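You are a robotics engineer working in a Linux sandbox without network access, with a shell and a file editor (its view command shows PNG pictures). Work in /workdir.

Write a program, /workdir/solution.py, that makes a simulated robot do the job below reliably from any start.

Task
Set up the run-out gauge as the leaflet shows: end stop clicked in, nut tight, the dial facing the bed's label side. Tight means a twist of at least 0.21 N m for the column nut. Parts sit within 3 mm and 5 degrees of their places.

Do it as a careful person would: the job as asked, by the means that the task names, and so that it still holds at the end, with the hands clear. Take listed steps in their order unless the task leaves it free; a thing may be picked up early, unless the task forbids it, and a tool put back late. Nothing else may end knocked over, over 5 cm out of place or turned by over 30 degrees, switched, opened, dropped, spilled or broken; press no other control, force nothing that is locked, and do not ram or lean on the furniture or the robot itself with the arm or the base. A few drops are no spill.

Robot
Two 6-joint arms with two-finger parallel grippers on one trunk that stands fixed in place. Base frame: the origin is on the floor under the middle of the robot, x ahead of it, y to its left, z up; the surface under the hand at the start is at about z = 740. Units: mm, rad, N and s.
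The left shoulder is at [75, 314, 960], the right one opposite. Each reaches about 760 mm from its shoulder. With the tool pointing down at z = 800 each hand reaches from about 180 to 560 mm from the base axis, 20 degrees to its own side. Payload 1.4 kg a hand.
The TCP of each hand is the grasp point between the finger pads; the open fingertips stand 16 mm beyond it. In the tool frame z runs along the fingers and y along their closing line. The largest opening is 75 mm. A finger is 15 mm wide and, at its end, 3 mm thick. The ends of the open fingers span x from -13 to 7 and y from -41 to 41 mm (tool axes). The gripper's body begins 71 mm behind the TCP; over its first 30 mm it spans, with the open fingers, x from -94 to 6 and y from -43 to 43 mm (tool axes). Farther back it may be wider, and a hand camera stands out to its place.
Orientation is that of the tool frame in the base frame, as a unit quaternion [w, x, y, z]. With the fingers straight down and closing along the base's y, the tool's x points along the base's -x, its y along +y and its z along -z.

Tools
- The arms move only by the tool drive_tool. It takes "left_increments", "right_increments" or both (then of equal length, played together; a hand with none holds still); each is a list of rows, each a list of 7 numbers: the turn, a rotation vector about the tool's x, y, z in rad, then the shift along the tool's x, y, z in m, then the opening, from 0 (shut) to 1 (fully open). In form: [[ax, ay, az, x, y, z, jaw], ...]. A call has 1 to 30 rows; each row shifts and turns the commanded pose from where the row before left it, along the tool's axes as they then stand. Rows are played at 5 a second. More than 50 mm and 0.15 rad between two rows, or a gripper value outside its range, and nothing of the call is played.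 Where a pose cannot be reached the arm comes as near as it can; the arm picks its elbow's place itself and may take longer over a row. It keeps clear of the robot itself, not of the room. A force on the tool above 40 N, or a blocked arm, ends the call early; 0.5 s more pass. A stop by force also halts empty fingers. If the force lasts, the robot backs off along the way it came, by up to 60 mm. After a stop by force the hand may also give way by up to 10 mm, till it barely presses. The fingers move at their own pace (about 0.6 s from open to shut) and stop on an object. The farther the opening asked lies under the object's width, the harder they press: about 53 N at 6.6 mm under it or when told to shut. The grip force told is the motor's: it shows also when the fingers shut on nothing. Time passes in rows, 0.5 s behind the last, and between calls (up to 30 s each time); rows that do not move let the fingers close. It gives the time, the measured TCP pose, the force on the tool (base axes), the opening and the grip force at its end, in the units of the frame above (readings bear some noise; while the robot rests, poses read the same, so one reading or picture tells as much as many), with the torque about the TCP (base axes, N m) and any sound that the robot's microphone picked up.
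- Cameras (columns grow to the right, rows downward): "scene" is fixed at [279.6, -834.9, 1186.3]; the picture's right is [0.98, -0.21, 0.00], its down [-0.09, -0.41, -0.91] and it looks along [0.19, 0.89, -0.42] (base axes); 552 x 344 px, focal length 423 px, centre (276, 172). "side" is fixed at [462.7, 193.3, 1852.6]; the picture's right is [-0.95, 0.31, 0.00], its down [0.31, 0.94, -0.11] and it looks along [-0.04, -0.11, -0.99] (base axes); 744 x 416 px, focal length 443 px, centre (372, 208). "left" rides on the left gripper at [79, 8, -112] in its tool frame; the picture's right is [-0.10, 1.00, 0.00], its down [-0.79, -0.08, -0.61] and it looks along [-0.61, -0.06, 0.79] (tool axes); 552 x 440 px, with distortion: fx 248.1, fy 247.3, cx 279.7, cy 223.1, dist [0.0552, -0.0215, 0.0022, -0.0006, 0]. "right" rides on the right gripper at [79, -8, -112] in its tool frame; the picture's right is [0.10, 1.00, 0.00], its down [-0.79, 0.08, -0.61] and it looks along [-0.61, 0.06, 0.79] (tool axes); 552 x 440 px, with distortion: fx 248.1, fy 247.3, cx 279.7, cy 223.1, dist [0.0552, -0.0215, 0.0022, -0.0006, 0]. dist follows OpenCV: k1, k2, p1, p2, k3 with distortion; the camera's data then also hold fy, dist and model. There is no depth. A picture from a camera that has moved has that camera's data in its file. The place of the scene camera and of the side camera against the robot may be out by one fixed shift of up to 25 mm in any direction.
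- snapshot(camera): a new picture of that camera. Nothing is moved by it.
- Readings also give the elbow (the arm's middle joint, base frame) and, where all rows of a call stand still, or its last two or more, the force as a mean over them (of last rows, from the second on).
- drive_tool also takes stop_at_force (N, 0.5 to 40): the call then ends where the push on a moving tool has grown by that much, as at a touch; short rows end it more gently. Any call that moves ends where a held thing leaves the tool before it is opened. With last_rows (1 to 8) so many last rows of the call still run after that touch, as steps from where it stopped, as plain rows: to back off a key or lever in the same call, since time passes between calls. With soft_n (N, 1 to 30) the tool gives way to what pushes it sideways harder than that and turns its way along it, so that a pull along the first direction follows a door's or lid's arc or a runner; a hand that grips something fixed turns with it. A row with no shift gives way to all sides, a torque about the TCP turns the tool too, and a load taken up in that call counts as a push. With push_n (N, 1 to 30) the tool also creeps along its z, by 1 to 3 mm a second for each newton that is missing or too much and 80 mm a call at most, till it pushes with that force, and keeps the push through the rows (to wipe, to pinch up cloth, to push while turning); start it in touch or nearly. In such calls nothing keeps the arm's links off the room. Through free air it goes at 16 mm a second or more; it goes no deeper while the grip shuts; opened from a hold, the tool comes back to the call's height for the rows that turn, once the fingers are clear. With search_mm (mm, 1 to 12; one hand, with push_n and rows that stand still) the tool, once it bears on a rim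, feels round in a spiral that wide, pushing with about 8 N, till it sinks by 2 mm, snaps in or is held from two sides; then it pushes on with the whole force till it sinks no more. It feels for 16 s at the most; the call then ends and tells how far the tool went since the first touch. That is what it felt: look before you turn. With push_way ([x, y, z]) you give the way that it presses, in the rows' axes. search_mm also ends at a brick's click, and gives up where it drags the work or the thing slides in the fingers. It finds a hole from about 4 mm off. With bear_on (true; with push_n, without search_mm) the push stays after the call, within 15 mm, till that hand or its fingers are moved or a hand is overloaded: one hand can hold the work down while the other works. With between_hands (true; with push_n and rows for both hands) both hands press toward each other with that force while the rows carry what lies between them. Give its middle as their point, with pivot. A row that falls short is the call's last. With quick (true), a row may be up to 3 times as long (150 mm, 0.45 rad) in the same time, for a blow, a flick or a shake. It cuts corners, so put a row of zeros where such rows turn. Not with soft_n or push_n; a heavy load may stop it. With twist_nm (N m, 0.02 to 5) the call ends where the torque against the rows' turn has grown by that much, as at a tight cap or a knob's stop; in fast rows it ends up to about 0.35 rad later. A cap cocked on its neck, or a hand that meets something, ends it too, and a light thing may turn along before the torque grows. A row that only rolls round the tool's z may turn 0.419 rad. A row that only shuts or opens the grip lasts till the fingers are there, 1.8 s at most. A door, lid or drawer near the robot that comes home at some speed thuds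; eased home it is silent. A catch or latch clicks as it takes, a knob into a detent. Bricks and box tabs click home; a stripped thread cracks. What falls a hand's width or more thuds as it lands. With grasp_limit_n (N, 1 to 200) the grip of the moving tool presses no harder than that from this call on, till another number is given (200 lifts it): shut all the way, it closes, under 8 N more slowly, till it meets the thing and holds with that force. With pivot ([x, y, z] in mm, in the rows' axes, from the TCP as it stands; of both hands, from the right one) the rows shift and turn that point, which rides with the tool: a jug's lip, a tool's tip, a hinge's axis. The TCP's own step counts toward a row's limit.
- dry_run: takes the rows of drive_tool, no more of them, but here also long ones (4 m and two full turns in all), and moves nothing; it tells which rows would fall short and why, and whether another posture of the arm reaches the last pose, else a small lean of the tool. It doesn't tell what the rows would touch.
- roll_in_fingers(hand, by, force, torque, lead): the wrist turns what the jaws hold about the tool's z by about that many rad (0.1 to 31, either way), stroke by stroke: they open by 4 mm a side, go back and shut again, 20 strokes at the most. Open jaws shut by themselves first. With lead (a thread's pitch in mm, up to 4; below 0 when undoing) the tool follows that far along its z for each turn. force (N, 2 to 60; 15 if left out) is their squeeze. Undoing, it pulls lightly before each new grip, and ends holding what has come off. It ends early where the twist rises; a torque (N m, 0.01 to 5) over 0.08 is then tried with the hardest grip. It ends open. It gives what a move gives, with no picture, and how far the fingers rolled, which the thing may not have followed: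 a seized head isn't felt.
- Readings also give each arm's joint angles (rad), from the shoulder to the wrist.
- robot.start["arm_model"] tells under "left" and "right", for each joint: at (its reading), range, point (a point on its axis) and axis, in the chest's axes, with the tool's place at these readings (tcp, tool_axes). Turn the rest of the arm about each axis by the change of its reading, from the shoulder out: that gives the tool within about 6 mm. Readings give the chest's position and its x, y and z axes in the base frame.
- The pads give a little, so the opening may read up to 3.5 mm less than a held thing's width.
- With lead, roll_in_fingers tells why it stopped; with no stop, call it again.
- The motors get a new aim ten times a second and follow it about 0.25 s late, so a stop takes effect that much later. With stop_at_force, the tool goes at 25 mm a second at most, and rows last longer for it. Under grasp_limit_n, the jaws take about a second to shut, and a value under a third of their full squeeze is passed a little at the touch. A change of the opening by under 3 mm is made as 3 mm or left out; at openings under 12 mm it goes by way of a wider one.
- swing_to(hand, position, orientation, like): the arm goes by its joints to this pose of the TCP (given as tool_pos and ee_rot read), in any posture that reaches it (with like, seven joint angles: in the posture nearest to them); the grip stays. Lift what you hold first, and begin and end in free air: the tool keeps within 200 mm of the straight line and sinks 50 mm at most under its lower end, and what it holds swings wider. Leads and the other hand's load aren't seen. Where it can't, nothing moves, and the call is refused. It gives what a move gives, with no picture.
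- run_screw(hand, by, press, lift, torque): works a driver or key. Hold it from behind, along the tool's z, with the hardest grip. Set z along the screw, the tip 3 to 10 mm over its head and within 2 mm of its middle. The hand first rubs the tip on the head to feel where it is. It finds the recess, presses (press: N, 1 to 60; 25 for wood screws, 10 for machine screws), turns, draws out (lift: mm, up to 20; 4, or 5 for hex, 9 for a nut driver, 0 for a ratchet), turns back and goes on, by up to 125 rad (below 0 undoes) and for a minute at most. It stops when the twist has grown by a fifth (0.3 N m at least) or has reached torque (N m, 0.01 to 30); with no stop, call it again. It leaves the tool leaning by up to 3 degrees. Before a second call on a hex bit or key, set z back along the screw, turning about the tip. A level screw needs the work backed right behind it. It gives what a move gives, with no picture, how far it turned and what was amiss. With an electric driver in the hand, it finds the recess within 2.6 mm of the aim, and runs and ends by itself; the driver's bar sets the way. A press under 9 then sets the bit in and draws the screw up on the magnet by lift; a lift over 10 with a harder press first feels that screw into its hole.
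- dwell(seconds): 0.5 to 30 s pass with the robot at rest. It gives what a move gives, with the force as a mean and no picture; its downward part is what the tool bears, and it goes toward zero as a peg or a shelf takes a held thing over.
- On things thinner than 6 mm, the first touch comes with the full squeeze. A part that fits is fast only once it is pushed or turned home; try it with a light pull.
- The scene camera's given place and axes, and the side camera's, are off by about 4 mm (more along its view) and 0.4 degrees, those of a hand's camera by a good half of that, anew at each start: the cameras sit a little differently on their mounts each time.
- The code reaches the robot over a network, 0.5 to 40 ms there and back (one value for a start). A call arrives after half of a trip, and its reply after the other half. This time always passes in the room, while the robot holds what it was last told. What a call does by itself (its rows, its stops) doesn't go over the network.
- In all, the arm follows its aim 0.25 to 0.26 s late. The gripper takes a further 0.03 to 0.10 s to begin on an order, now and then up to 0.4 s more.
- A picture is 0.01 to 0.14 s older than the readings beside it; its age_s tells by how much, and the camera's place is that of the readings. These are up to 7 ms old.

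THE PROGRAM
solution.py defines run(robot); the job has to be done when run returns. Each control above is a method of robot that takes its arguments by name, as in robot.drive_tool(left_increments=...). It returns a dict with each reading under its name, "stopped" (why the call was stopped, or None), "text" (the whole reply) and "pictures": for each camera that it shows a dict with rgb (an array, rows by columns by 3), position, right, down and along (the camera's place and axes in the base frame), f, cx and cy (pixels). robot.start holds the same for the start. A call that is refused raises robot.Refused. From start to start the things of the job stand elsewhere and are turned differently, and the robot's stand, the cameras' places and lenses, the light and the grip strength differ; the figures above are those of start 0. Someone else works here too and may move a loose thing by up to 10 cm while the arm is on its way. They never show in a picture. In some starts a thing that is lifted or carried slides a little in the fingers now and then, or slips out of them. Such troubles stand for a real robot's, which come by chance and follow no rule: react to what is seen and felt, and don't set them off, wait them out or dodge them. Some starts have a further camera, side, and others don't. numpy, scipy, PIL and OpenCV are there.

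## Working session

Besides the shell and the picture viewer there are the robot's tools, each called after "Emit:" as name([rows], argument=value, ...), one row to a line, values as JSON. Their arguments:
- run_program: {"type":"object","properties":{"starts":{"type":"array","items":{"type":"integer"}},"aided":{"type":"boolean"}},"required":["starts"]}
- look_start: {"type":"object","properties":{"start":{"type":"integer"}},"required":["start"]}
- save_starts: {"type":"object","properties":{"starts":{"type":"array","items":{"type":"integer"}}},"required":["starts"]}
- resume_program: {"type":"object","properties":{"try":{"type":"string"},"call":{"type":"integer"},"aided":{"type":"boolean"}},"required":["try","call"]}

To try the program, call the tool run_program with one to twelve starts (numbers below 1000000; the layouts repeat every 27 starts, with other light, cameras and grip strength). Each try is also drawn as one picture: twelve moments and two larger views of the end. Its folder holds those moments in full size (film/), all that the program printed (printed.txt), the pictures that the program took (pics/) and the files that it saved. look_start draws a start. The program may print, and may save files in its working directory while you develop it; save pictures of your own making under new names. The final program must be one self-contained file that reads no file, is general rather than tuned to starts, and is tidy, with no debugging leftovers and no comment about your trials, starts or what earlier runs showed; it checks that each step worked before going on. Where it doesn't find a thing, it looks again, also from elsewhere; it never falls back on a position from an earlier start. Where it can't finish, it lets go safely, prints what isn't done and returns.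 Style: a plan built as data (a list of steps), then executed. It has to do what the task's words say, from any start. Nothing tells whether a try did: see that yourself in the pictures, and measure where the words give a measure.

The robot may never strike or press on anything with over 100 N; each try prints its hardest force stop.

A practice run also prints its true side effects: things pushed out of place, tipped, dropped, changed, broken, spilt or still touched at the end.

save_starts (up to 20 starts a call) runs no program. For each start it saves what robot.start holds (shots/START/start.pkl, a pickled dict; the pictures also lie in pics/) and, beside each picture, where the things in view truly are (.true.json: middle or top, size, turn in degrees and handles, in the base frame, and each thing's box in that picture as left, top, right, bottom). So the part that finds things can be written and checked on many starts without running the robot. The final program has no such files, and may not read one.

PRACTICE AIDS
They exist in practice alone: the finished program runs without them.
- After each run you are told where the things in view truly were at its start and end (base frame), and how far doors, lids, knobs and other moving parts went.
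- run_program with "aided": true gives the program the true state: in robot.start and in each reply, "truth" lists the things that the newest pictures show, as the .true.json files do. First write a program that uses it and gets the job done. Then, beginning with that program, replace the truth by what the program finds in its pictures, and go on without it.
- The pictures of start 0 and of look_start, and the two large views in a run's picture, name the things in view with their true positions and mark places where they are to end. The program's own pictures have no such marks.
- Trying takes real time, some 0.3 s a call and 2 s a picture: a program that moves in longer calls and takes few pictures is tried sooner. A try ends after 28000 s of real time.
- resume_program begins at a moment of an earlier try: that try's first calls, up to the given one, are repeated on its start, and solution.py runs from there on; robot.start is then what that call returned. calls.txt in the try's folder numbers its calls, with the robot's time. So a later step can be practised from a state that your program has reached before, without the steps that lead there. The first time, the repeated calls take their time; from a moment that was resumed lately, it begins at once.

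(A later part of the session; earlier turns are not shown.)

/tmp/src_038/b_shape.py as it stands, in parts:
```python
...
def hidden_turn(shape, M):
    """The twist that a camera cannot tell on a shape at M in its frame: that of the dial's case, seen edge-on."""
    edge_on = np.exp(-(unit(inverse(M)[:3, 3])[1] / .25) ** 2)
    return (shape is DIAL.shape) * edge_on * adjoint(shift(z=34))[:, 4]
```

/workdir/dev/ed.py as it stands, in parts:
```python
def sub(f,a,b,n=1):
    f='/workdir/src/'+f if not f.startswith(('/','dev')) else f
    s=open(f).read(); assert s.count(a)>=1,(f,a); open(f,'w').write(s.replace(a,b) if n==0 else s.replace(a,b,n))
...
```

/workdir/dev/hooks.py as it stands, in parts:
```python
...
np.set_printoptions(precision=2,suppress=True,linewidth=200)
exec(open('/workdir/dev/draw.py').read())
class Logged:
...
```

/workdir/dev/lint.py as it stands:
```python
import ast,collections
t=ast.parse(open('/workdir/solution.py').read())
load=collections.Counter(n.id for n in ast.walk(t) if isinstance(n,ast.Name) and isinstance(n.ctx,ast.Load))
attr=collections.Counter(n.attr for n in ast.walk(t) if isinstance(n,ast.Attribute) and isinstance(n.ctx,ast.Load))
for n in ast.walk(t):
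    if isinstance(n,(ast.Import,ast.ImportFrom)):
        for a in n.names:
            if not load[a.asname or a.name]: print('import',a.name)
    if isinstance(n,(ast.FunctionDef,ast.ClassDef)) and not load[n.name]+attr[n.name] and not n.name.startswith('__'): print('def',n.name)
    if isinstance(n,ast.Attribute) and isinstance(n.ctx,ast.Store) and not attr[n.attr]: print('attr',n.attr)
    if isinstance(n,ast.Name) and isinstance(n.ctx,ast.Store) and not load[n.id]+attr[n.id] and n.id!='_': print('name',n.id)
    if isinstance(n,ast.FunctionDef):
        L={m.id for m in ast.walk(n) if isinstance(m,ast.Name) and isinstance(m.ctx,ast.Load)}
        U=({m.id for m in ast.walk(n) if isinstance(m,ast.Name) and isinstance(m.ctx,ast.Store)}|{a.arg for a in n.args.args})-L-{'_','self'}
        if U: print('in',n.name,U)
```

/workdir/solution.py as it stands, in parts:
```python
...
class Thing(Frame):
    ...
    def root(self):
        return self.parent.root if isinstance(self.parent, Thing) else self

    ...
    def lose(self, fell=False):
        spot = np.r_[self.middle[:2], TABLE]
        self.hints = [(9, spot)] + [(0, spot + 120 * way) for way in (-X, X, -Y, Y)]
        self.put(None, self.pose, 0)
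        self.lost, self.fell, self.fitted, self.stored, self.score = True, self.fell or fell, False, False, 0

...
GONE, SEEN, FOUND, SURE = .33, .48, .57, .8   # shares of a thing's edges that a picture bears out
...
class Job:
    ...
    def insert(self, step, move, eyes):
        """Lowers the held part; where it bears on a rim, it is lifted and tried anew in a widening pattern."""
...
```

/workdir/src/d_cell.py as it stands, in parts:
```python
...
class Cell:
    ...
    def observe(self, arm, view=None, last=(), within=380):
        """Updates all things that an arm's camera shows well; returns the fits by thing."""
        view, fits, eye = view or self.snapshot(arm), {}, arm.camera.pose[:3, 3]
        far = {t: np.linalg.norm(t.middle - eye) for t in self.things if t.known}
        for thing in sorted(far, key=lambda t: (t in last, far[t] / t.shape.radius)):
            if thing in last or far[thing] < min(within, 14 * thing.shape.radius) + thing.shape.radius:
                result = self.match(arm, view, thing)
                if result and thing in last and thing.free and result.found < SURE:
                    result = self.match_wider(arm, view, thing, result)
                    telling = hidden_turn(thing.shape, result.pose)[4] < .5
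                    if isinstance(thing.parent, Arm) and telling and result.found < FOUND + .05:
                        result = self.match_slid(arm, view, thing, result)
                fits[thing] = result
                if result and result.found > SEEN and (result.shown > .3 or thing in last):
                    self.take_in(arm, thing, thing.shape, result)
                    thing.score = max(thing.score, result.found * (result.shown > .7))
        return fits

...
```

```bash
cd /workdir && cat src/g_job.py
```

```text
# -------------------------------------------------------------------------------------------- the job

@dataclass(eq=False)
class Step:
    """One step of the job: an action of Job, and the part, what it goes on, and where."""
    action: str
    name: str
    kind: Kind = None
    base: str = None
    goal: np.ndarray = None
    depth: float = 10   # how far over its seat the part is free
    slide: float = 0    # how far from its goal, along the bed, the part is lowered

    def __str__(self):
        return f"{self.action.replace('_', ' ')} the {self.name}"


PLAN = [
    Step('survey', 'table'),
    Step('fit', 'first stand', STAND, 'bed', shift(-75, BAR_Y, BED_TOP)),
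    Step('fit', 'second stand', STAND, 'bed', shift(75, BAR_Y, BED_TOP)),
    Step('fit', 'first roller', ROLLER, 'first stand', shift(0, 16.5, 35) @ ALONG_X, 22),
    Step('fit', 'second roller', ROLLER, 'first stand', shift(0, -16.5, 35) @ ALONG_X, 22),
    Step('fit', 'third roller', ROLLER, 'second stand', shift(0, 16.5, 35) @ ALONG_X, 22),
    Step('fit', 'fourth roller', ROLLER, 'second stand', shift(0, -16.5, 35) @ ALONG_X, 22),
    Step('fit', 'end stop', STOP, 'bed', shift(STOP_X, BAR_Y, BED_TOP + 1), 12),
    Step('click_in', 'end stop', STOP, 'bed', shift(STOP_X, BAR_Y, BED_TOP)),
    Step('fit', 'column', COLUMN, 'bed', shift(0, 36, SOCKET_TOP), 27),
    Step('fit', 'test bar', BAR, 'bed', shift(-.5, BAR_Y, 65.2) @ ALONG_X, 16, slide=9),
    Step('fit', 'dial arm', DIAL_ARM, 'column', shift(0, -29, 48.5), 31),
    Step('fit', 'nut', NUT, 'column', shift(z=69.9)),
    Step('tighten', 'nut', NUT, 'column', shift(z=62.5)),
    Step('fit', 'dial', DIAL, 'dial arm', shift(0, -29, 14), 38),
    Step('check', 'gauge'),
]
SURVEY = ((300, 380, 0, 0), (470, 340, 0, 10), (470, 120, -15, 10), (310, 130, -20, 0))   # x, y, heading, tilt
LOOSE = (BED, RACK, HOLDER, REST, STAND, STAND, DIAL, DIAL_ARM, NUT)
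STORED = ((HOLDER, COLUMN, shift(z=42)), (HOLDER, STOP, shift(-62, 0, 42)), (REST, BAR, shift(z=24.5) @ ALONG_X),
          *((RACK, ROLLER, shift(0, y, 35) @ ALONG_X) for y in (-69, -23, 23, 69)))
PITCH, TWIST = 1.25, .21   # of the nut's thread, and what counts as tight (N m)
TRIES = 12
PRESS = 7   # how far a part is sent past what it bears on, which makes about 3 N


class Job:
    def __init__(self, robot):
        self.cell = cell = Cell(robot)
        stores = {kind: cell.add(kind) for kind in LOOSE}
        for store, kind, where in STORED:
            cell.add(kind, stores[store], where, spread(.5, .5, 2 if kind is BAR else .5, 1, 1, 2))
        self.built = {'bed': stores[BED]}

    # ------------------------------------------------------------------------------------- looking

    def survey(self, step):
        """Finds all things and learns the arms' errors on the way."""
        cell = self.cell
        for arm in cell.arms:
            cell.check_mount(arm, View(cell.robot.start['pictures'][arm.name]))
            arm.set_opening(24)
        for arm in cell.arms:
            park(cell, cell.other(arm))
            for x, y, heading, tilt in SURVEY:
                attitude = turn(Z, -arm.side * heading * DEG) @ turn(Y, -tilt * DEG) @ DOWN
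                travel(cell, arm, shift(x, -arm.side * y, 965) @ attitude)
                cell.scan(arm)
        self.find_lost()
        cell.belief.cov *= 4

    def find_lost(self):
        cell = self.cell
        for thing in 2 * cell.things:
            if thing.lost:
                cell.floor = HIGH if any(t.parent and not t.known for t in cell.things) else HIGH / 2
                self.search(thing)
        cell.fence_in()

    def search(self, thing):
        """Looks for a lost thing where it was last seen or glimpsed, and then all over the table."""
        cell, tried, ruled_out = self.cell, [], []
        spots = [np.array([x, y, TABLE]) for y in (-130, 130, -360, 380) for x in (320, 560)]
        shaken = [t for t in cell.things if thing.fell and t.known and t.parent is None and t.kind is not BED
                  and np.linalg.norm(t.middle[:2] - thing.middle[:2]) < 130 + t.shape.radius]
        for other in shaken:
            other.loosen(other.cov_in_room(4, 4, 0, 0, 0, 3))
        while thing.lost:
            hints = [spot for _, spot in sorted(thing.hints, key=lambda hint: -hint[0])] if len(tried) < 7 else []
            fresh = [spot for spot in hints + spots if all(np.linalg.norm(spot - old) > 60 for old in tried)]
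            if not fresh:
                raise Trouble(f'the {thing.kind.name} is not to be found')
            tried.append(fresh[0])
            arm = self.nearest_arm(fresh[0])
            park(cell, cell.other(arm))
            if look_at(cell, arm, fresh[0], 250 + thing.shape.radius / 2, from_above):
                view = cell.scan(arm, shaken)
                if thing.lost and thing.kind.grips and (thing.fell or len(tried) > 3):
                    self.follow_up(thing, Sighting(cell, arm, view, thing), fresh[0], ruled_out)

    def follow_up(self, thing, sighting, spot, ruled_out):
        """Has a closer look at whatever in a view may be the fallen thing."""
        poses, worths = likeliest(self.cell, thing.kind, [sighting], spot, 250)
        for M, middle, worth in zip(poses, thing.kind.middle(poses), worths):
            if thing.lost and worth > max(.2, .75 * worths[0]):
                if all(np.linalg.norm(middle - old) > thing.shape.radius + 15 for old in ruled_out):
                    note('candidate', middle, worth)
                    ruled_out.append(middle)
                    self.pin_down(thing, [sighting], M[None])

    def pin_down(self, thing, sightings, poses):
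        """Looks at a likely pose from more and more sides, till the views agree on one pose or on none."""
        cell, kind = self.cell, thing.kind
        while len(sightings) < 5:
            last, middle = poses[0], kind.middle(poses[0])
            arm, before = self.nearest_arm(middle), unit(middle - [s.camera[:3, 3] for s in sightings])

            def liking(sights):
                again = (np.maximum(sights @ before.T, 0) ** 8).sum(1)
                return 3 * again + 10 * (sights[:, 2] + .85) ** 2 + 10 * self.hidden(middle, sights)

            park(cell, cell.other(arm))
            if not look_at(cell, arm, middle, 200 + thing.shape.radius / 2, liking):
                return
            sightings.append(Sighting(cell, arm, cell.scan(arm), thing))
            poses, _ = likeliest(cell, kind, sightings, middle, 30 + thing.shape.radius / 2, poses)
            support = np.array([[s.support(M, cell.rng) for s in sightings] for M in poses[0] @ spins(Z, 2)])
            side = support.sum(1).argmax()
            second = np.sort(support[side])[-2]
            steady = min(kind.distance(M, last) for M in poses[0] @ spins(Z, 2)) < 3 + thing.shape.radius / 12
            note('  pin', kind.middle(poses[0]), 100 * support[side], steady)
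            if len(sightings) > 2 and second > SEEN and (steady or len(sightings) == 5):
                thing.put(arm.camera, inverse(arm.camera.pose) @ poses[0] @ spins(Z, 2)[side], spread(2, 2, 2, 3, 3, 3))
                thing.attach(None)
                thing.lost, thing.fell = False, True
            if not thing.lost or (len(sightings) > 2 and second < GONE):
                return

    def hidden(self, target, sights, solids=()):
        """Along which lines of sight the things round a target, or further solids, hide it."""
        blockers = [(shape, pose(p=-target) @ M, 3) for shape, M in solids]
        blockers += [(t.shape, pose(p=-target) @ t.pose, 0) for t in self.cell.things
                     if t.known and t.shape.gap(apply(inverse(t.pose), target[None]))[0] > 12]
        return ~unhidden(-200 * sights, blockers)

    def nearest_arm(self, point):
        empty = [arm for arm in self.cell.arms if not arm.held]
        return min(empty, key=lambda arm: np.linalg.norm(point - arm.foot[:3, 3]))

    def inspect(self, thing):
        """Has a close look at a loose thing."""
        cell, arm = self.cell, self.nearest_arm(thing.middle)
        park(cell, cell.other(arm))
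        if look_at(cell, arm, thing.middle, 190 + thing.shape.radius / 2, from_above):
            cell.tell_from_twins(arm, self.sight(arm, thing), thing)

    def sight(self, arm, thing, least=SEEN):
        """Makes sure that a thing is where it is believed to be; else it, or the store it is in, counts as lost."""
        view = self.cell.snapshot(arm)
        fits = self.cell.observe(arm, view, [thing])
        if fits[thing] and fits[thing].found < least:
            if thing.stored and not (fits.get(thing.root) and fits[thing.root].found > SEEN):
                thing.root.lose()
            elif not isinstance(thing.parent, Arm):
                thing.lose(fell=thing.parent is not None)
            raise Trouble(f'the {thing.kind.name} is not where it was')
        return view

    def look(self, eyes, *things):
        return [self.cell.observe(eye, last=things) for eye in eyes]

    def watch(self, arm, target, tool, along=np.zeros(3)):
        """Has the other hand look on from the side or along a line, clear of this one; returns the arms that look."""
        cell, other = self.cell, self.cell.other(arm)
        own, solids = unit(target - arm.camera.pose[:3, 3]), arm.solids(arm.solve(tool))
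        solids += hand_solids(tool, FULL_OPENING) + hand_solids(tool @ shift(z=-40), FULL_OPENING)

        def liking(sights):
            hidden = self.hidden(target, sights, arm.solids() + solids)
            aligned = np.minimum(np.abs(sights @ along), .6)
            return 2.5 * (sights @ own) ** 2 + 4 * (sights[:, 2] + .55) ** 2 + 10 * hidden - 4 * aligned

        return [arm, other] if look_at(cell, other, target, 175, liking, solids) else [arm]

    # ------------------------------------------------------------------------------------ handling

    def take(self, thing, move):
        """Steers the open hand on to a thing by sight and grips it."""
        cell, arm, planned = self.cell, move.arm, thing.pose
        open_to(cell, arm, opening_for(move.width))
        approach(cell, arm, thing.pose @ move.tool)
        if thing.root.parent is None:
            thing.root.loosen(thing.root.cov_in_room(.7, .7, 0, 0, 0, .5))
        cell.check_mount(arm, self.sight(arm, thing))
        if thing.kind.distance(planned, thing.pose) > 12:
            raise Trouble(f'the {thing.kind.name} has moved')
        for back, within in ((30, 2.5), (14, 2.5), (0, 1.5)):
            settle(arm, thing.pose @ move.tool @ shift(z=-back), within)
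            self.sight(arm, thing, GONE)
        settle(arm, thing.pose @ move.tool, 1.5)
        self.shut(arm, thing, move.width)
        self.hold(arm, thing, move.tool, move.width)

    def shut(self, arm, thing, width):
        arm.set_opening(0)
        if not width - 5 < (opening := arm.opening) < width + 2.5:
            self.back_off(arm, width)
            raise Trouble(f'the fingers shut to {opening:.0f} mm on the {thing.kind.name}')

    def hold(self, arm, thing, tool, width):
        """Notes that the fingers have shut on a thing, which centres it between them."""
        if thing.stored:
            thing.root.loosen(thing.root.cov_in_room(2, 2, 0, 0, 0, 1))
        thing.attach(arm)
        arm.held, arm.width, arm.grip = thing, width, inverse(tool)
        thing.fitted = thing.stored = False
        thing.loosen(arm.cov_of_held(.5, 1.5, .5, 3, 1.5, 3))
        self.cell.belief.learn(thing, arm, arm.grip, np.linalg.inv(arm.cov_of_held(30, .4, 30, 1.5, 60, 1.5)))

    def check_hold(self, arm):
        """Sees how the thing now sits in the fingers."""
        arm.held.loosen(arm.cov_of_held(1, .1, 1, .3, 3, .3))
        self.look([arm], arm.held)

    def back_off(self, arm, width, by=35):
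        arm.held = None
        arm.set_opening(opening_for(width))
        line(arm, arm.pose @ shift(z=-by), 8)

    def let_go(self, arm, base):
        """Leaves the held thing on a base (None for the table)."""
        thing = arm.held
        arm.press()
        thing.attach(base)
        thing.loosen(thing.cov_in_room(.7, .7, 1, 1.5, 1.5, 1.5))
        self.back_off(arm, arm.width)

    def pick(self, thing, move, lift):
        """Grips a thing and lifts it straight up."""
        park(self.cell, self.cell.other(move.arm))
        self.take(thing, move)
        line(move.arm, shift(z=lift) @ move.arm.pose, 6, free=False)
        self.check_hold(move.arm)

    def nudge(self, move):
        """Pushes a thing over the table with the shut fingers."""
        cell, arm, thing = self.cell, move.arm, move.thing
        park(cell, cell.other(arm))
        open_to(cell, arm, 0)
        travel(cell, arm, shift(z=30) @ thing.pose @ move.tool[0])
        self.sight(arm, thing)
        path, thing.nudged = thing.pose @ move.tool, True
        settle(arm, path[0], 2)
        arm.follow(arm.solve(path), free=False)
        way, lead = unit((path[-1] - path[-2])[:3] @ [*TIP, 1]), 0
        while lead < 30 and (lag := (path[-1] - arm.pose)[:3] @ [*TIP, 1] @ way) > 4:
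            note('lag', lag)
            lead += min(lag, 12)
            arm.follow(arm.solve(pose(p=[lead * way]) @ path[-1]), free=False)
        arm.press()
        note('nudged', (path[-1] - arm.pose)[:3] @ [*TIP, 1])
        line(arm, pose(p=30 * Z - 5 * way) @ arm.pose, 6)
        thing.move(inverse(thing.pose) @ move.place)
        thing.loosen(thing.cov_in_room(7, 7, 0, 0, 0, 12))
        self.inspect(thing)

    def set_down(self, move):
        cell, arm, thing = self.cell, move.arm, move.arm.held
        park(cell, cell.other(arm))
        travel(cell, arm, shift(z=24) @ move.place @ inverse(thing.local))
        self.check_hold(arm)
        for height, step in ((7, 6), (-PRESS, 3)):
            line(arm, shift(z=height) @ move.place @ inverse(thing.local), step, free=False)
            if thing.pose[2, 3] - move.place[2, 3] > height + 10:
                break
        self.let_go(arm, None)
        thing.lay(thing.pose, move.place)
        thing.loosen(thing.cov_in_room(2.5, 2.5, 0, 0, 0, 3))
        thing.fell = True
        self.sight(arm, thing)

    def hand_over(self, giver, move):
        cell, thing = self.cell, giver.held
        park(cell, move.arm)
        travel(cell, giver, move.place @ inverse(thing.local))
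        self.check_hold(giver)
        self.take(thing, move)
        giver.held = None
        giver.press()
        move.arm.press(-move.arm.load)
        self.back_off(giver, giver.width, 70)
        self.check_hold(move.arm)

    def fetch(self, step):
        """Gets the step's part into a hand, in a grip that can fit it; returns that move."""
        cell = self.cell
        thing = min((t for t in cell.things if t.kind is step.kind and not t.fitted),
                    key=lambda t: (t.parent is None or t.stored, t.stored, t.middle[0]))
        if thing.parent is None and step.kind.telltale:
            self.inspect(thing)
        for _ in range(8):
            route = Route(cell, thing, self.built[step.base].pose @ step.goal, step.depth)
            if not isinstance(thing.parent, Arm):
                move = route.pick()
                if not np.isfinite(move.cost):
                    raise Trouble(f'no hand can grip the {thing.kind.name}')
                if move.what == 'nudge':
                    self.nudge(move)
                    continue
                self.pick(thing, move, step.depth + 15 if thing.parent else 25)
            move = route.carry(thing.parent, thing.parent.width)
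            note('carry', move.what, move.cost)
            if move.what == 'fit':
                return move
            if move.what == 'set down':
                self.set_down(move)
            else:
                self.hand_over(thing.parent, move)
        raise Trouble(f'the {thing.kind.name} cannot be brought to its place')

    # ------------------------------------------------------------------------------------- fitting

    def seat(self, step, move):
        """Where the part is lowered to."""
        return self.built[step.base].pose @ shift(step.slide) @ step.goal @ move.place

    def hover(self, step, move):
        """Brings the held part over its seat; returns the arms whose cameras show it."""
        cell, arm, thing, base = self.cell, move.arm, move.arm.held, self.built[step.base]
        planned = thing.local

        def tool(height):
            if apart(planned, thing.local)[1] > 12 * DEG:
                raise Trouble(f'the {thing.kind.name} has turned in the fingers')
            return shift(z=height) @ self.seat(step, move) @ inverse(thing.local)

        park(cell, cell.other(arm))
        travel(cell, arm, tool(step.depth + 14))
        self.check_hold(arm)
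        unseen = thing.pose[:3, :3] @ hidden_turn(thing.shape, inverse(arm.camera.pose) @ thing.pose)[3:]
        eyes = self.watch(arm, self.seat(step, move)[:3, 3] + 8 * Z, tool(0), unseen)
        self.look(eyes, base, thing)
        line(arm, tool(step.depth + 4), 5)
        looks = self.look(eyes, base, thing)
        found = [result.found for fits in looks for t, result in fits.items() if result and t.root is base.root]
        if max(found, default=1) < SEEN:
            base.root.lose()
            raise Trouble('the bed is not where it was')
        if any(fits[thing] and fits[thing].shown > .4 and fits[thing].found < GONE for fits in looks):
            thing.loosen(thing.slack())
            raise Trouble(f'the {thing.kind.name} does not sit in the fingers as it did')
        return eyes

    def insert(self, step, move, eyes):
        """Lowers the held part; where it bears on a rim, it is lifted and tried anew in a widening pattern."""
        arm, thing, misses, bias = move.arm, move.arm.held, 0, np.zeros(3)
        phase = np.arange(10) * np.pi / 3
        while True:
            seat = self.seat(step, move)
            axis, height = pose(p=seat[:3, 3]), thing.pose[2, 3] - seat[2, 3]
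            astray = np.linalg.norm(thing.pose[:2, 3] - seat[:2, 3]) > 9
            if height < min(1.2 + .3 * misses, max(2.1, step.depth / 6)) and not astray:
                return
            if misses > 20 or astray:
                line(arm, shift(z=max(step.depth + 12 - height, 0)) @ arm.pose, 5, free=False)
                raise Trouble(f'the {thing.kind.name} does not go in')
            aim = .4 * np.sqrt(misses) * turn(Z, 2.4 * misses)[:3, 0]
            heights = height + (np.r_[3, 3, np.linspace(1, -PRESS, 8)] if misses else np.linspace(-2, -PRESS, 10))
            circle = shift(.7 * np.cos(phase + misses), .7 * np.sin(phase + misses), heights)
            twist = turn(Z, DEG * min(.3 * misses, 1.5) * np.sin(1.3 * phase + 2 * misses))
            path = pose(p=aim - bias) @ axis @ circle @ twist @ inverse(axis) @ seat @ inverse(thing.local)
            arm.follow(arm.solve(path), free=False)
            miss = thing.pose[:3, 3] - seat[:3, 3]
            note('  peck', misses, 'aim', (aim - bias)[:2], 'miss', miss)
            bias = .75 * bias + .4 * (miss - aim) * [1, 1, 0]
            if miss[2] < min(height - 3, step.depth - 3):
                misses = 0
            else:
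                misses += 1
                if misses % 7 == 0:
                    thing.loosen(arm.cov_of_held(.5, .3, .5, .5, 2, .5))
                    self.look(eyes, self.built[step.base], thing)

    def misfit(self, step, thing):
        """How far a thing is from the step's goal, and at what angle; sideways its seat leaves it no room."""
        base = self.built[step.base].pose
        goals = base @ step.goal @ thing.kind.symmetry
        goal = goals[np.einsum('nij,ij->n', goals[:, :3, :3], thing.pose[:3, :3]).argmax()]
        x, y, z = (thing.pose - goal)[:3, 3] @ base[:3, :3]
        x, z = (max(x, 0), z / 2) if step.slide else (x / 2, z)
        angles = to_vector(inverse(goal) @ thing.pose)[3:5 if thing.kind.round else 6]
        return np.linalg.norm([x, y / 2, max(z, 0)]), np.linalg.norm(angles)

    def confirm(self, step, thing, eyes):
        """Checks by sight that a thing sits in its place, and from then on takes it to be there."""
        base = self.built[step.base]
        fits = [fits[thing] for fits in self.look(eyes, base, thing) if fits[thing]]
        distance, angle = self.misfit(step, thing)
        note('confirm', distance, angle / DEG, [f.found for f in fits], off(thing, base, step.goal))
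        if distance > 2.6 or angle > 4 * DEG or (fits and max(result.found for result in fits) < GONE):
            raise Trouble(f'the {step.name} does not sit in its place')
        thing.fitted, self.built[step.name] = True, thing
        self.cell.belief.learn(thing, base, step.goal, np.linalg.inv(spread(.3, .3, .4, .4, .4, 1)))

    def fit(self, step):
        """Fetches a part and puts it in its place; one that slides is pushed along till it meets the end stop."""
        move = self.fetch(step)
        arm, thing, base = move.arm, move.arm.held, self.built[step.base]
        eyes = self.hover(step, move)
        note('hover', off(thing, base, step.goal @ move.place))
        self.cell.sounds = ''
        self.insert(step, move, eyes)
        if step.slide:
            line(arm, base.pose @ shift(-step.slide) @ step.goal @ move.place @ inverse(thing.local), 2, free=False)
            note('slid', off(thing, base, step.goal @ move.place))
        self.let_go(arm, base)
        thing.move(inverse(move.place))
        self.confirm(step, thing, eyes)

    def click_in(self, step):
        """Presses on a part's top with the shut fingers, harder and harder till its catch is heard."""
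        cell, thing = self.cell, self.built[step.name]
        arm, tool = pressing_pose(cell, thing)
        park(cell, cell.other(arm))
        open_to(cell, arm, 0)
        travel(cell, arm, shift(z=35) @ thing.pose @ tool)
        for height in (12, 3):
            self.look([arm], thing)
            settle(arm, shift(z=height) @ thing.pose @ tool)
        line(arm, shift(z=-4) @ thing.pose @ tool, 2, free=False)
        for force in range(6, 27, 4):
            if 'snap' in cell.sounds or arm.press(force)['stopped'] or apart(arm.pose, thing.pose @ tool)[0] > 25:
                break
            note('press', force, cell.robot.last[f'{arm.name}_contact_force'], off(arm, thing, tool), cell.sounds)
        arm.press()
        line(arm, shift(z=35) @ arm.pose, 8, free=False)
        if 'snap' not in cell.sounds:
            raise Trouble(f'the {step.name} does not click in')
        self.confirm(step, thing, [arm])

    def tighten(self, step):
        """Runs the nut down in long strokes, and turns it on in short ones till the twist stays high."""
        cell, nut, column = self.cell, self.built[step.name], self.built[step.base]
        move, low, high = Route(cell, nut, column.pose @ step.goal, step.depth).strokes()
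        if not np.isfinite(move.cost):
            raise Trouble('no hand has room to turn the nut')
        arm, twists, grown = move.arm, [], [0]
        note('strokes', arm.name, low / DEG, high / DEG, 'tilt', np.arccos(-move.tool[2, 2]) / DEG)

        def tool(angle):
            return pose(nut.root.pose[:3, :3], nut.pose[:3, 3]) @ turn(Z, angle) @ move.tool

        def swing(first, last, down=0):
            angles = np.linspace(first, last, int(abs(last - first) / .12) + 3)[1:]
            return arm.follow(arm.solve(shift(z=-down) @ tool(angles)), free=not down)

        park(cell, cell.other(arm))
        open_to(cell, arm, opening_for(move.width))
        approach(cell, arm, tool(low))
        self.look([arm], nut)
        line(arm, tool(low), 8)
        while np.sum(np.array(grown[-9:]) >= TWIST) < 5:
            if len(twists) > 20 + 45 / (high - low):
                raise Trouble('the nut does not come tight')
            first = low + 30 * DEG if grown[-1] > TWIST / 2 else high
            arm.set_opening(opening_for(move.width))
            swing(low, first)
            self.look([arm], nut)
            settle(arm, tool(first))
            self.shut(arm, nut, move.width)
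            twists.append(swing(first, low, 2)[f'{arm.name}_torque'][2])
            grown = twists - np.clip(np.median(twists[:8]), 0, .12)
            arm.press()
            note('stroke', (first - low) / DEG, twists[-1], off(nut, column, step.goal)[:3], truth_of(cell, 'column nut', 'dial arm'))
            nut.move(shift(z=-np.clip(nut.local[2, 3] - step.goal[2, 3], 0, PITCH * (first - low) / (2 * np.pi))))
            nut.loosen(spread(.1, .1, .3, .1, .1, 0))
            column.loosen(spread(.1, .1, 0, .1, .1, 1))
        self.straighten(arm, nut)
        self.back_off(arm, move.width)
        column.loosen(spread(.2, .2, 0, .2, .2, 2))
        self.confirm(step, nut, [arm])

    def straighten(self, arm, nut):
        """Turns the column back by the gripped nut, within its play, till the dial arm is square to the bed."""
        bed, dial_arm, left = nut.root, self.built['dial arm'], 5 * DEG
        eyes = self.watch(arm, dial_arm.middle, arm.pose)
        for _ in range(5):
            nut.parent.loosen(spread(.2, .2, 0, .2, .2, 2))
            self.look(eyes, bed, dial_arm)
            angle = min(-to_vector(inverse(bed.pose) @ dial_arm.pose)[5], left)
            note('askew', -angle / DEG, truth_of(self.cell, 'gauge bed', 'dial arm'))
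            if angle < .7 * DEG:
                break
            left -= angle
            line(arm, pose(p=nut.middle) @ turn(Z, angle) @ pose(p=-nut.middle) @ arm.pose, 3, free=False)
            note('back twist', arm.reply[f'{arm.name}_torque'][2])

    def check(self, step):
        """Looks the finished gauge over with both cameras."""
        cell, target = self.cell, self.built['test bar'].middle
        arm = self.nearest_arm(target)
        park(cell, cell.other(arm))
        if not look_at(cell, arm, target, 260, from_above):
            raise Trouble('there is no way to look at the gauge')
        eyes = self.watch(arm, self.built['end stop'].middle, arm.pose)
        for name, done in {done.name: done for done in PLAN if done.kind}.items():
            self.built[name].loosen(spread(.5, .5, .5, .5, .5, .5))
            self.confirm(done, self.built[name], eyes)

    # ------------------------------------------------------------------------------------ the whole

    def do(self, step):
        """Does a step; after a mishap it is tried anew, if need be in another way."""
        cell = self.cell
        for arm in cell.arms:
            arm.failed = []
        for left in reversed(range(TRIES)):
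            try:
                if step.kind:
                    self.find_lost()
                return getattr(self, step.action)(step)
            except Trouble as trouble:
                note('TROUBLE', step, trouble)
                if not left:
                    raise
                print(f'{step}: {trouble}; trying again')
                if cell.attempt and not any(thing.lost for thing in cell.things):
                    cell.attempt[0].failed.append(cell.attempt[1])
                self.recover()

    def recover(self):
        """Relaxes the arms, and lifts a hand that is in a tight place."""
        for arm in self.cell.arms:
            with suppress(Trouble):
                arm.press(-arm.load)
            with suppress(Trouble):
                if not arm.held and arm.opening > arm.jaw * FULL_OPENING + 4:
                    self.back_off(arm, arm.opening)
                if way_clearance(self.cell, arm, arm.joints[None])[0] < 6:
                    line(arm, shift(z=30) @ arm.pose, 6, free=False)

    def withdraw(self):
        """Leaves on the table whatever the hands still hold, and takes them clear of the work."""
        cell = self.cell
        for arm in TRIES * cell.arms:
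            if arm.held:
                for thing in cell.things:
                    thing.lost = False   # keep clear of where a lost thing was last
                cell.fence_in()
                self.recover()
                try:
                    self.set_down(Route(cell, arm.held, arm.held.pose, 0).put_aside(arm))
                except Trouble:
                    arm.failed.append(cell.attempt[1])
        self.recover()
        for arm in 2 * cell.arms:
            with suppress(Trouble):
                park(cell, arm)


def run(robot):
    job = Job(robot)
    for number, step in enumerate(PLAN):
        try:
            job.do(step)
        except Trouble as trouble:
            print(f'Stopped, as {trouble}. Not done: {", ".join(map(str, PLAN[number:]))}.')
            break
    else:
        print('The gauge is set up.')
    job.withdraw()
```

```bash
cd /workdir && grep -n -A14 "def hidden_turn" src/*.py; sed -n 303,318p src/d_cell.py; cat dev/ed.py; cat build.sh
```

```text
src/b_shape.py:353:def hidden_turn(shape, M):
src/b_shape.py-354-    """The twist that a camera cannot tell on a shape at M in its frame: that of the dial's case, seen edge-on."""
src/b_shape.py-355-    edge_on = np.exp(-(unit(inverse(M)[:3, 3])[1] / .25) ** 2)
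src/b_shape.py-356-    return (shape is DIAL.shape) * edge_on * adjoint(shift(z=34))[:, 4]
src/b_shape.py-357-

    def pinches(self, shape, M):
        """Whether both fingers would touch a shape at a pose."""
        return all(shape.gap(apply(inverse(M) @ at, finger.skin(5))).min() < 5
                   for finger, at in hand_solids(self.pose, self.opening)[:2])

    def cov_of_held(self, *sd):
        """A covariance given along the tool's axes, about the pads, in the frame of the held thing."""
        A = adjoint(inverse(self.held.local) @ pose(p=PAD))
        return A @ spread(*sd) @ A.T

    def set_opening(self, opening, **options):
        self.jaw = float(np.clip(opening / FULL_OPENING, 0, 1))
        return self.play([np.zeros(6)] * 2, **options)


def sub(f,a,b,n=1):
    f='/workdir/src/'+f if not f.startswith(('/','dev')) else f
    s=open(f).read(); assert s.count(a)>=1,(f,a); open(f,'w').write(s.replace(a,b) if n==0 else s.replace(a,b,n))
def cut(f,a,b,new):
    f='/workdir/src/'+f; s=open(f).read(); i=s.index(a); j=s.index(b,i) if b else len(s); open(f,'w').write(s[:i]+new+s[j:])
A,B,C,D,P,S,F,G=[n+'.py' for n in('a_geom','b_shape','c_vision','d_cell','e_plan','e_search','f_move','g_job')]
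#!/bin/bash
cd /workdir
if [ -n "$1" ]; then cat src/[a-z]_*.py dev/hooks.py "$1" > solution.py; else cat src/[a-z]_*.py | grep -v '^\s*note(' > solution.py; fi
python -m py_compile solution.py
```

```bash
cd /workdir && cat > /tmp/e1.py <<'EOF'
import sys; sys.path.insert(0,'/workdir/dev')
from ed import *
sub(D,"""                    telling = hidden_turn(thing.shape, result.pose)[4] < .5
                    if isinstance(thing.parent, Arm) and telling and result.found < FOUND + .05:
""","""                    unseen = thing.local[:3, :3] @ hidden_turn(thing.shape, result.pose)[3:]
                    if isinstance(thing.parent, Arm) and abs(unseen @ Y) < .5 and result.found < FOUND + .05:
""")
sub(G,"""        if fits[thing] and fits[thing].found < least:
            if thing.stored and not (fits.get(thing.root) and fits[thing.root].found > SEEN):
                thing.root.lose()
""","""        store_seen = thing.stored and fits.get(thing.root) and fits[thing.root].found > SEEN
        if fits[thing] and fits[thing].found < (GONE if store_seen and not arm.failed else least):
            if thing.stored and not store_seen:
                thing.root.lose()
""")
EOF
python /tmp/e1.py && ./build.sh && python dev/lint.py; awk 'length>120' solution.py | wc -l; wc solution.py; cat dev/all.sh
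```

```text
def survey
in survey {'step'}
def click_in
def tighten
def check
in check {'step'}
0
  2432  15179 125913 solution.py
#!/bin/bash
cd /workdir; export OMP_NUM_THREADS=1
python dev/sim.py $(seq 0 2 26) $@ > /tmp/a.txt 2>/tmp/a.err & python dev/sim.py $(seq 1 2 26) $@ > /tmp/b.txt 2>/tmp/b.err; wait; sort -n /tmp/a.txt /tmp/b.txt | sed 's/hand_over/ho/g; s/set_down/sd/g' | cut -c1-260; tail -qn 3 /tmp/a.err /tmp/b.err
```

```bash
cd /workdir && timeout 560 dev/all.sh -p -t | cut -c1-110; ./build.sh; md5sum solution.py
```

```text
0 ok 22s  stop15:R45>R46 colu19:R45>R44 bar9:L8>L17 arm26:L30>L29 nut28:R38>R37 dial55:R8[ho]L>L21
1 ok 21s  stop15:R30>R31 colu19:R30>R29 bar9:R8>R17 arm26:R30>R29 nut28:R30>R29 dial55:R38[ho]L>L42
2 ok 26s  stop15:R23>R22 colu19:R23>R24 bar9:R8>R19 arm26:R15>R15 nut28:R23>R24 dial55:R30[ho]L[ho]R>R79
3 ok 21s  stop15:R38>R40 colu19:R38>R37 bar9:L0>L16 arm26:L15>L16 nut28:L15>L15 dial55:R0[sd]R dial55:R22>R65
4 ok 25s  stop15:R52>R50 colu19:R52>R54 bar9:L15>L22 arm26:R45>R47 nut28:L38>L36 dial55:R38[ho]L>L31
5 ok 27s  stop15:R30>R31 colu19:L45>L46 bar9:L0>L16 arm26:R22[sd]R arm26:L15>L16 nut28:L15>L17 dial55:R8[ho]L>
6 ok 22s  stop15:R30>R31 colu19:R23>R19 bar9:L8>L16 arm26:R7[sd]R arm26:R23>R24 nut28:R38>R36 dial55:R22[ho]L>
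7 ok 12s  stop15:R38>R39 colu19:R30>R31 bar9:R8>R16 arm26:R23>R21 nut28:R30>R27 dial55:R15>R76
8 ok 21s  stop15:R45>R45 colu19:R38>R37 bar9:L8>L18 arm26:R38>R36 nut28:R38>R37 dial55:R23[ho]L>L23
9 ok 40s  stop15:R52>R51 colu19:R52>R50 bar9:L8>L30 arm26:R45>R45 nut28:R45>R45[nudge dial [-56.   8.] 0]R dia
10 ok 38s  stop15:R30>R32 colu19:R30>R31 bar9:R8>R17[nudge dial arm [-39.  22.] -74]R arm26:R23[sd]R arm26:L23
11 ok 20s  stop15:R38>R38 colu19:R30>R29 bar9:L0>L15 arm26:R30>R32 nut28:R38>R39 dial55:R38[ho]L>L18
12 ok 13s  stop15:L52>L52 colu19:R60>R61 bar9:L8>L17 arm26:L45>L45 nut28:R0[sd]R nut28:L38>L37 dial55:R0>R91
13 ok 22s  stop15:L30>L30 colu19:L45>L44 bar9:L0>L14[nudge dial arm [-15. -33.] 60]R arm26:R45>R44 nut28:R45>R
14 ok 23s  stop15:R45>R44 colu19:R30>R31 bar9:R15>R22 arm26:R0[sd]R arm26:R22>R23 nut28:R30>R35 dial55:R8[sd]R
15 ok 41s  stop15:R38>R37 colu19:R38>R40 bar9:L8>L16[nudge holder [-38.  -3.] 0]R[nudge dial arm [-21. -10.] 3
16 ok 12s  stop15:R45>R44 colu19:R30>R31 bar9:L0>L15 arm26:R30>R30 nut28:R30>R29 dial55:R22>R68
17 ok 43s  stop15:R23>R23 colu19:R15>R11 bar9:R8>R16[nudge dial arm [-18.  -5.] 30]L arm26:L38>L36 nut28:R15>R
18 ok 35s  stop15:R30>R31 colu19:R38>R37 bar9:L8>L17[nudge holder [-38.  -1.] 0]R arm26:R45[ho]L>L30 nut28:L23
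19 ok 23s  stop15:R23>R22 colu19:R23>R21 bar9:R0>R17 arm26:R15>R16 nut28:R15>R16 dial55:R0[ho]L>L23
20 ok 17s  stop15:R38>R36 colu19:R30>R29 bar9:L8>L18 arm26:R0[sd]R arm26:R30>R32 nut28:R38>R37 dial55:R22>R66
21 ok 14s  stop15:L45>L44 colu19:R52>R53 bar9:L0>L14 arm26:L15>L15 nut28:L45>L43 dial55:R22>R66
22 ok 20s  stop15:R45>R45 colu19:R38>R37 bar9:R8>R18 arm26:R30>R29 nut28:R30>R31 dial55:R15[ho]L>L43
23 ok 24s  stop15:R23>R22 colu19:R38>R37 bar9:L15>L15 arm26:L0>L3 nut28:L0>L0 dial55:R22[ho]L>L23
24 ok 19s  stop15:R45>R45 colu19:R38>R38 bar9:L8>L18 arm26:R38>R38 nut28:R38>R36 dial55:R30>R68
25 ok 16s  stop15:R45>R45 colu19:R38>R38 bar9:L0>L15 arm26:R7[sd]R arm26:L15>L17 nut28:L23>L22 dial55:R38>R52
26 ok 12s  stop15:R30>R28 colu19:R23>R22 bar9:L0>L17 arm26:R15>R12 nut28:R15>R14 dial55:R22>R65
4ba3f3b189a9bf29ec9be89bfcbd44bc  solution.py
```

```bash
cd /workdir && cp solution.py /tmp/final_039.py && rm -rf /tmp/src_039 && cp -r src /tmp/src_039; grep -n "note(\|truth" solution.py | head
```

```text
(no output)
```

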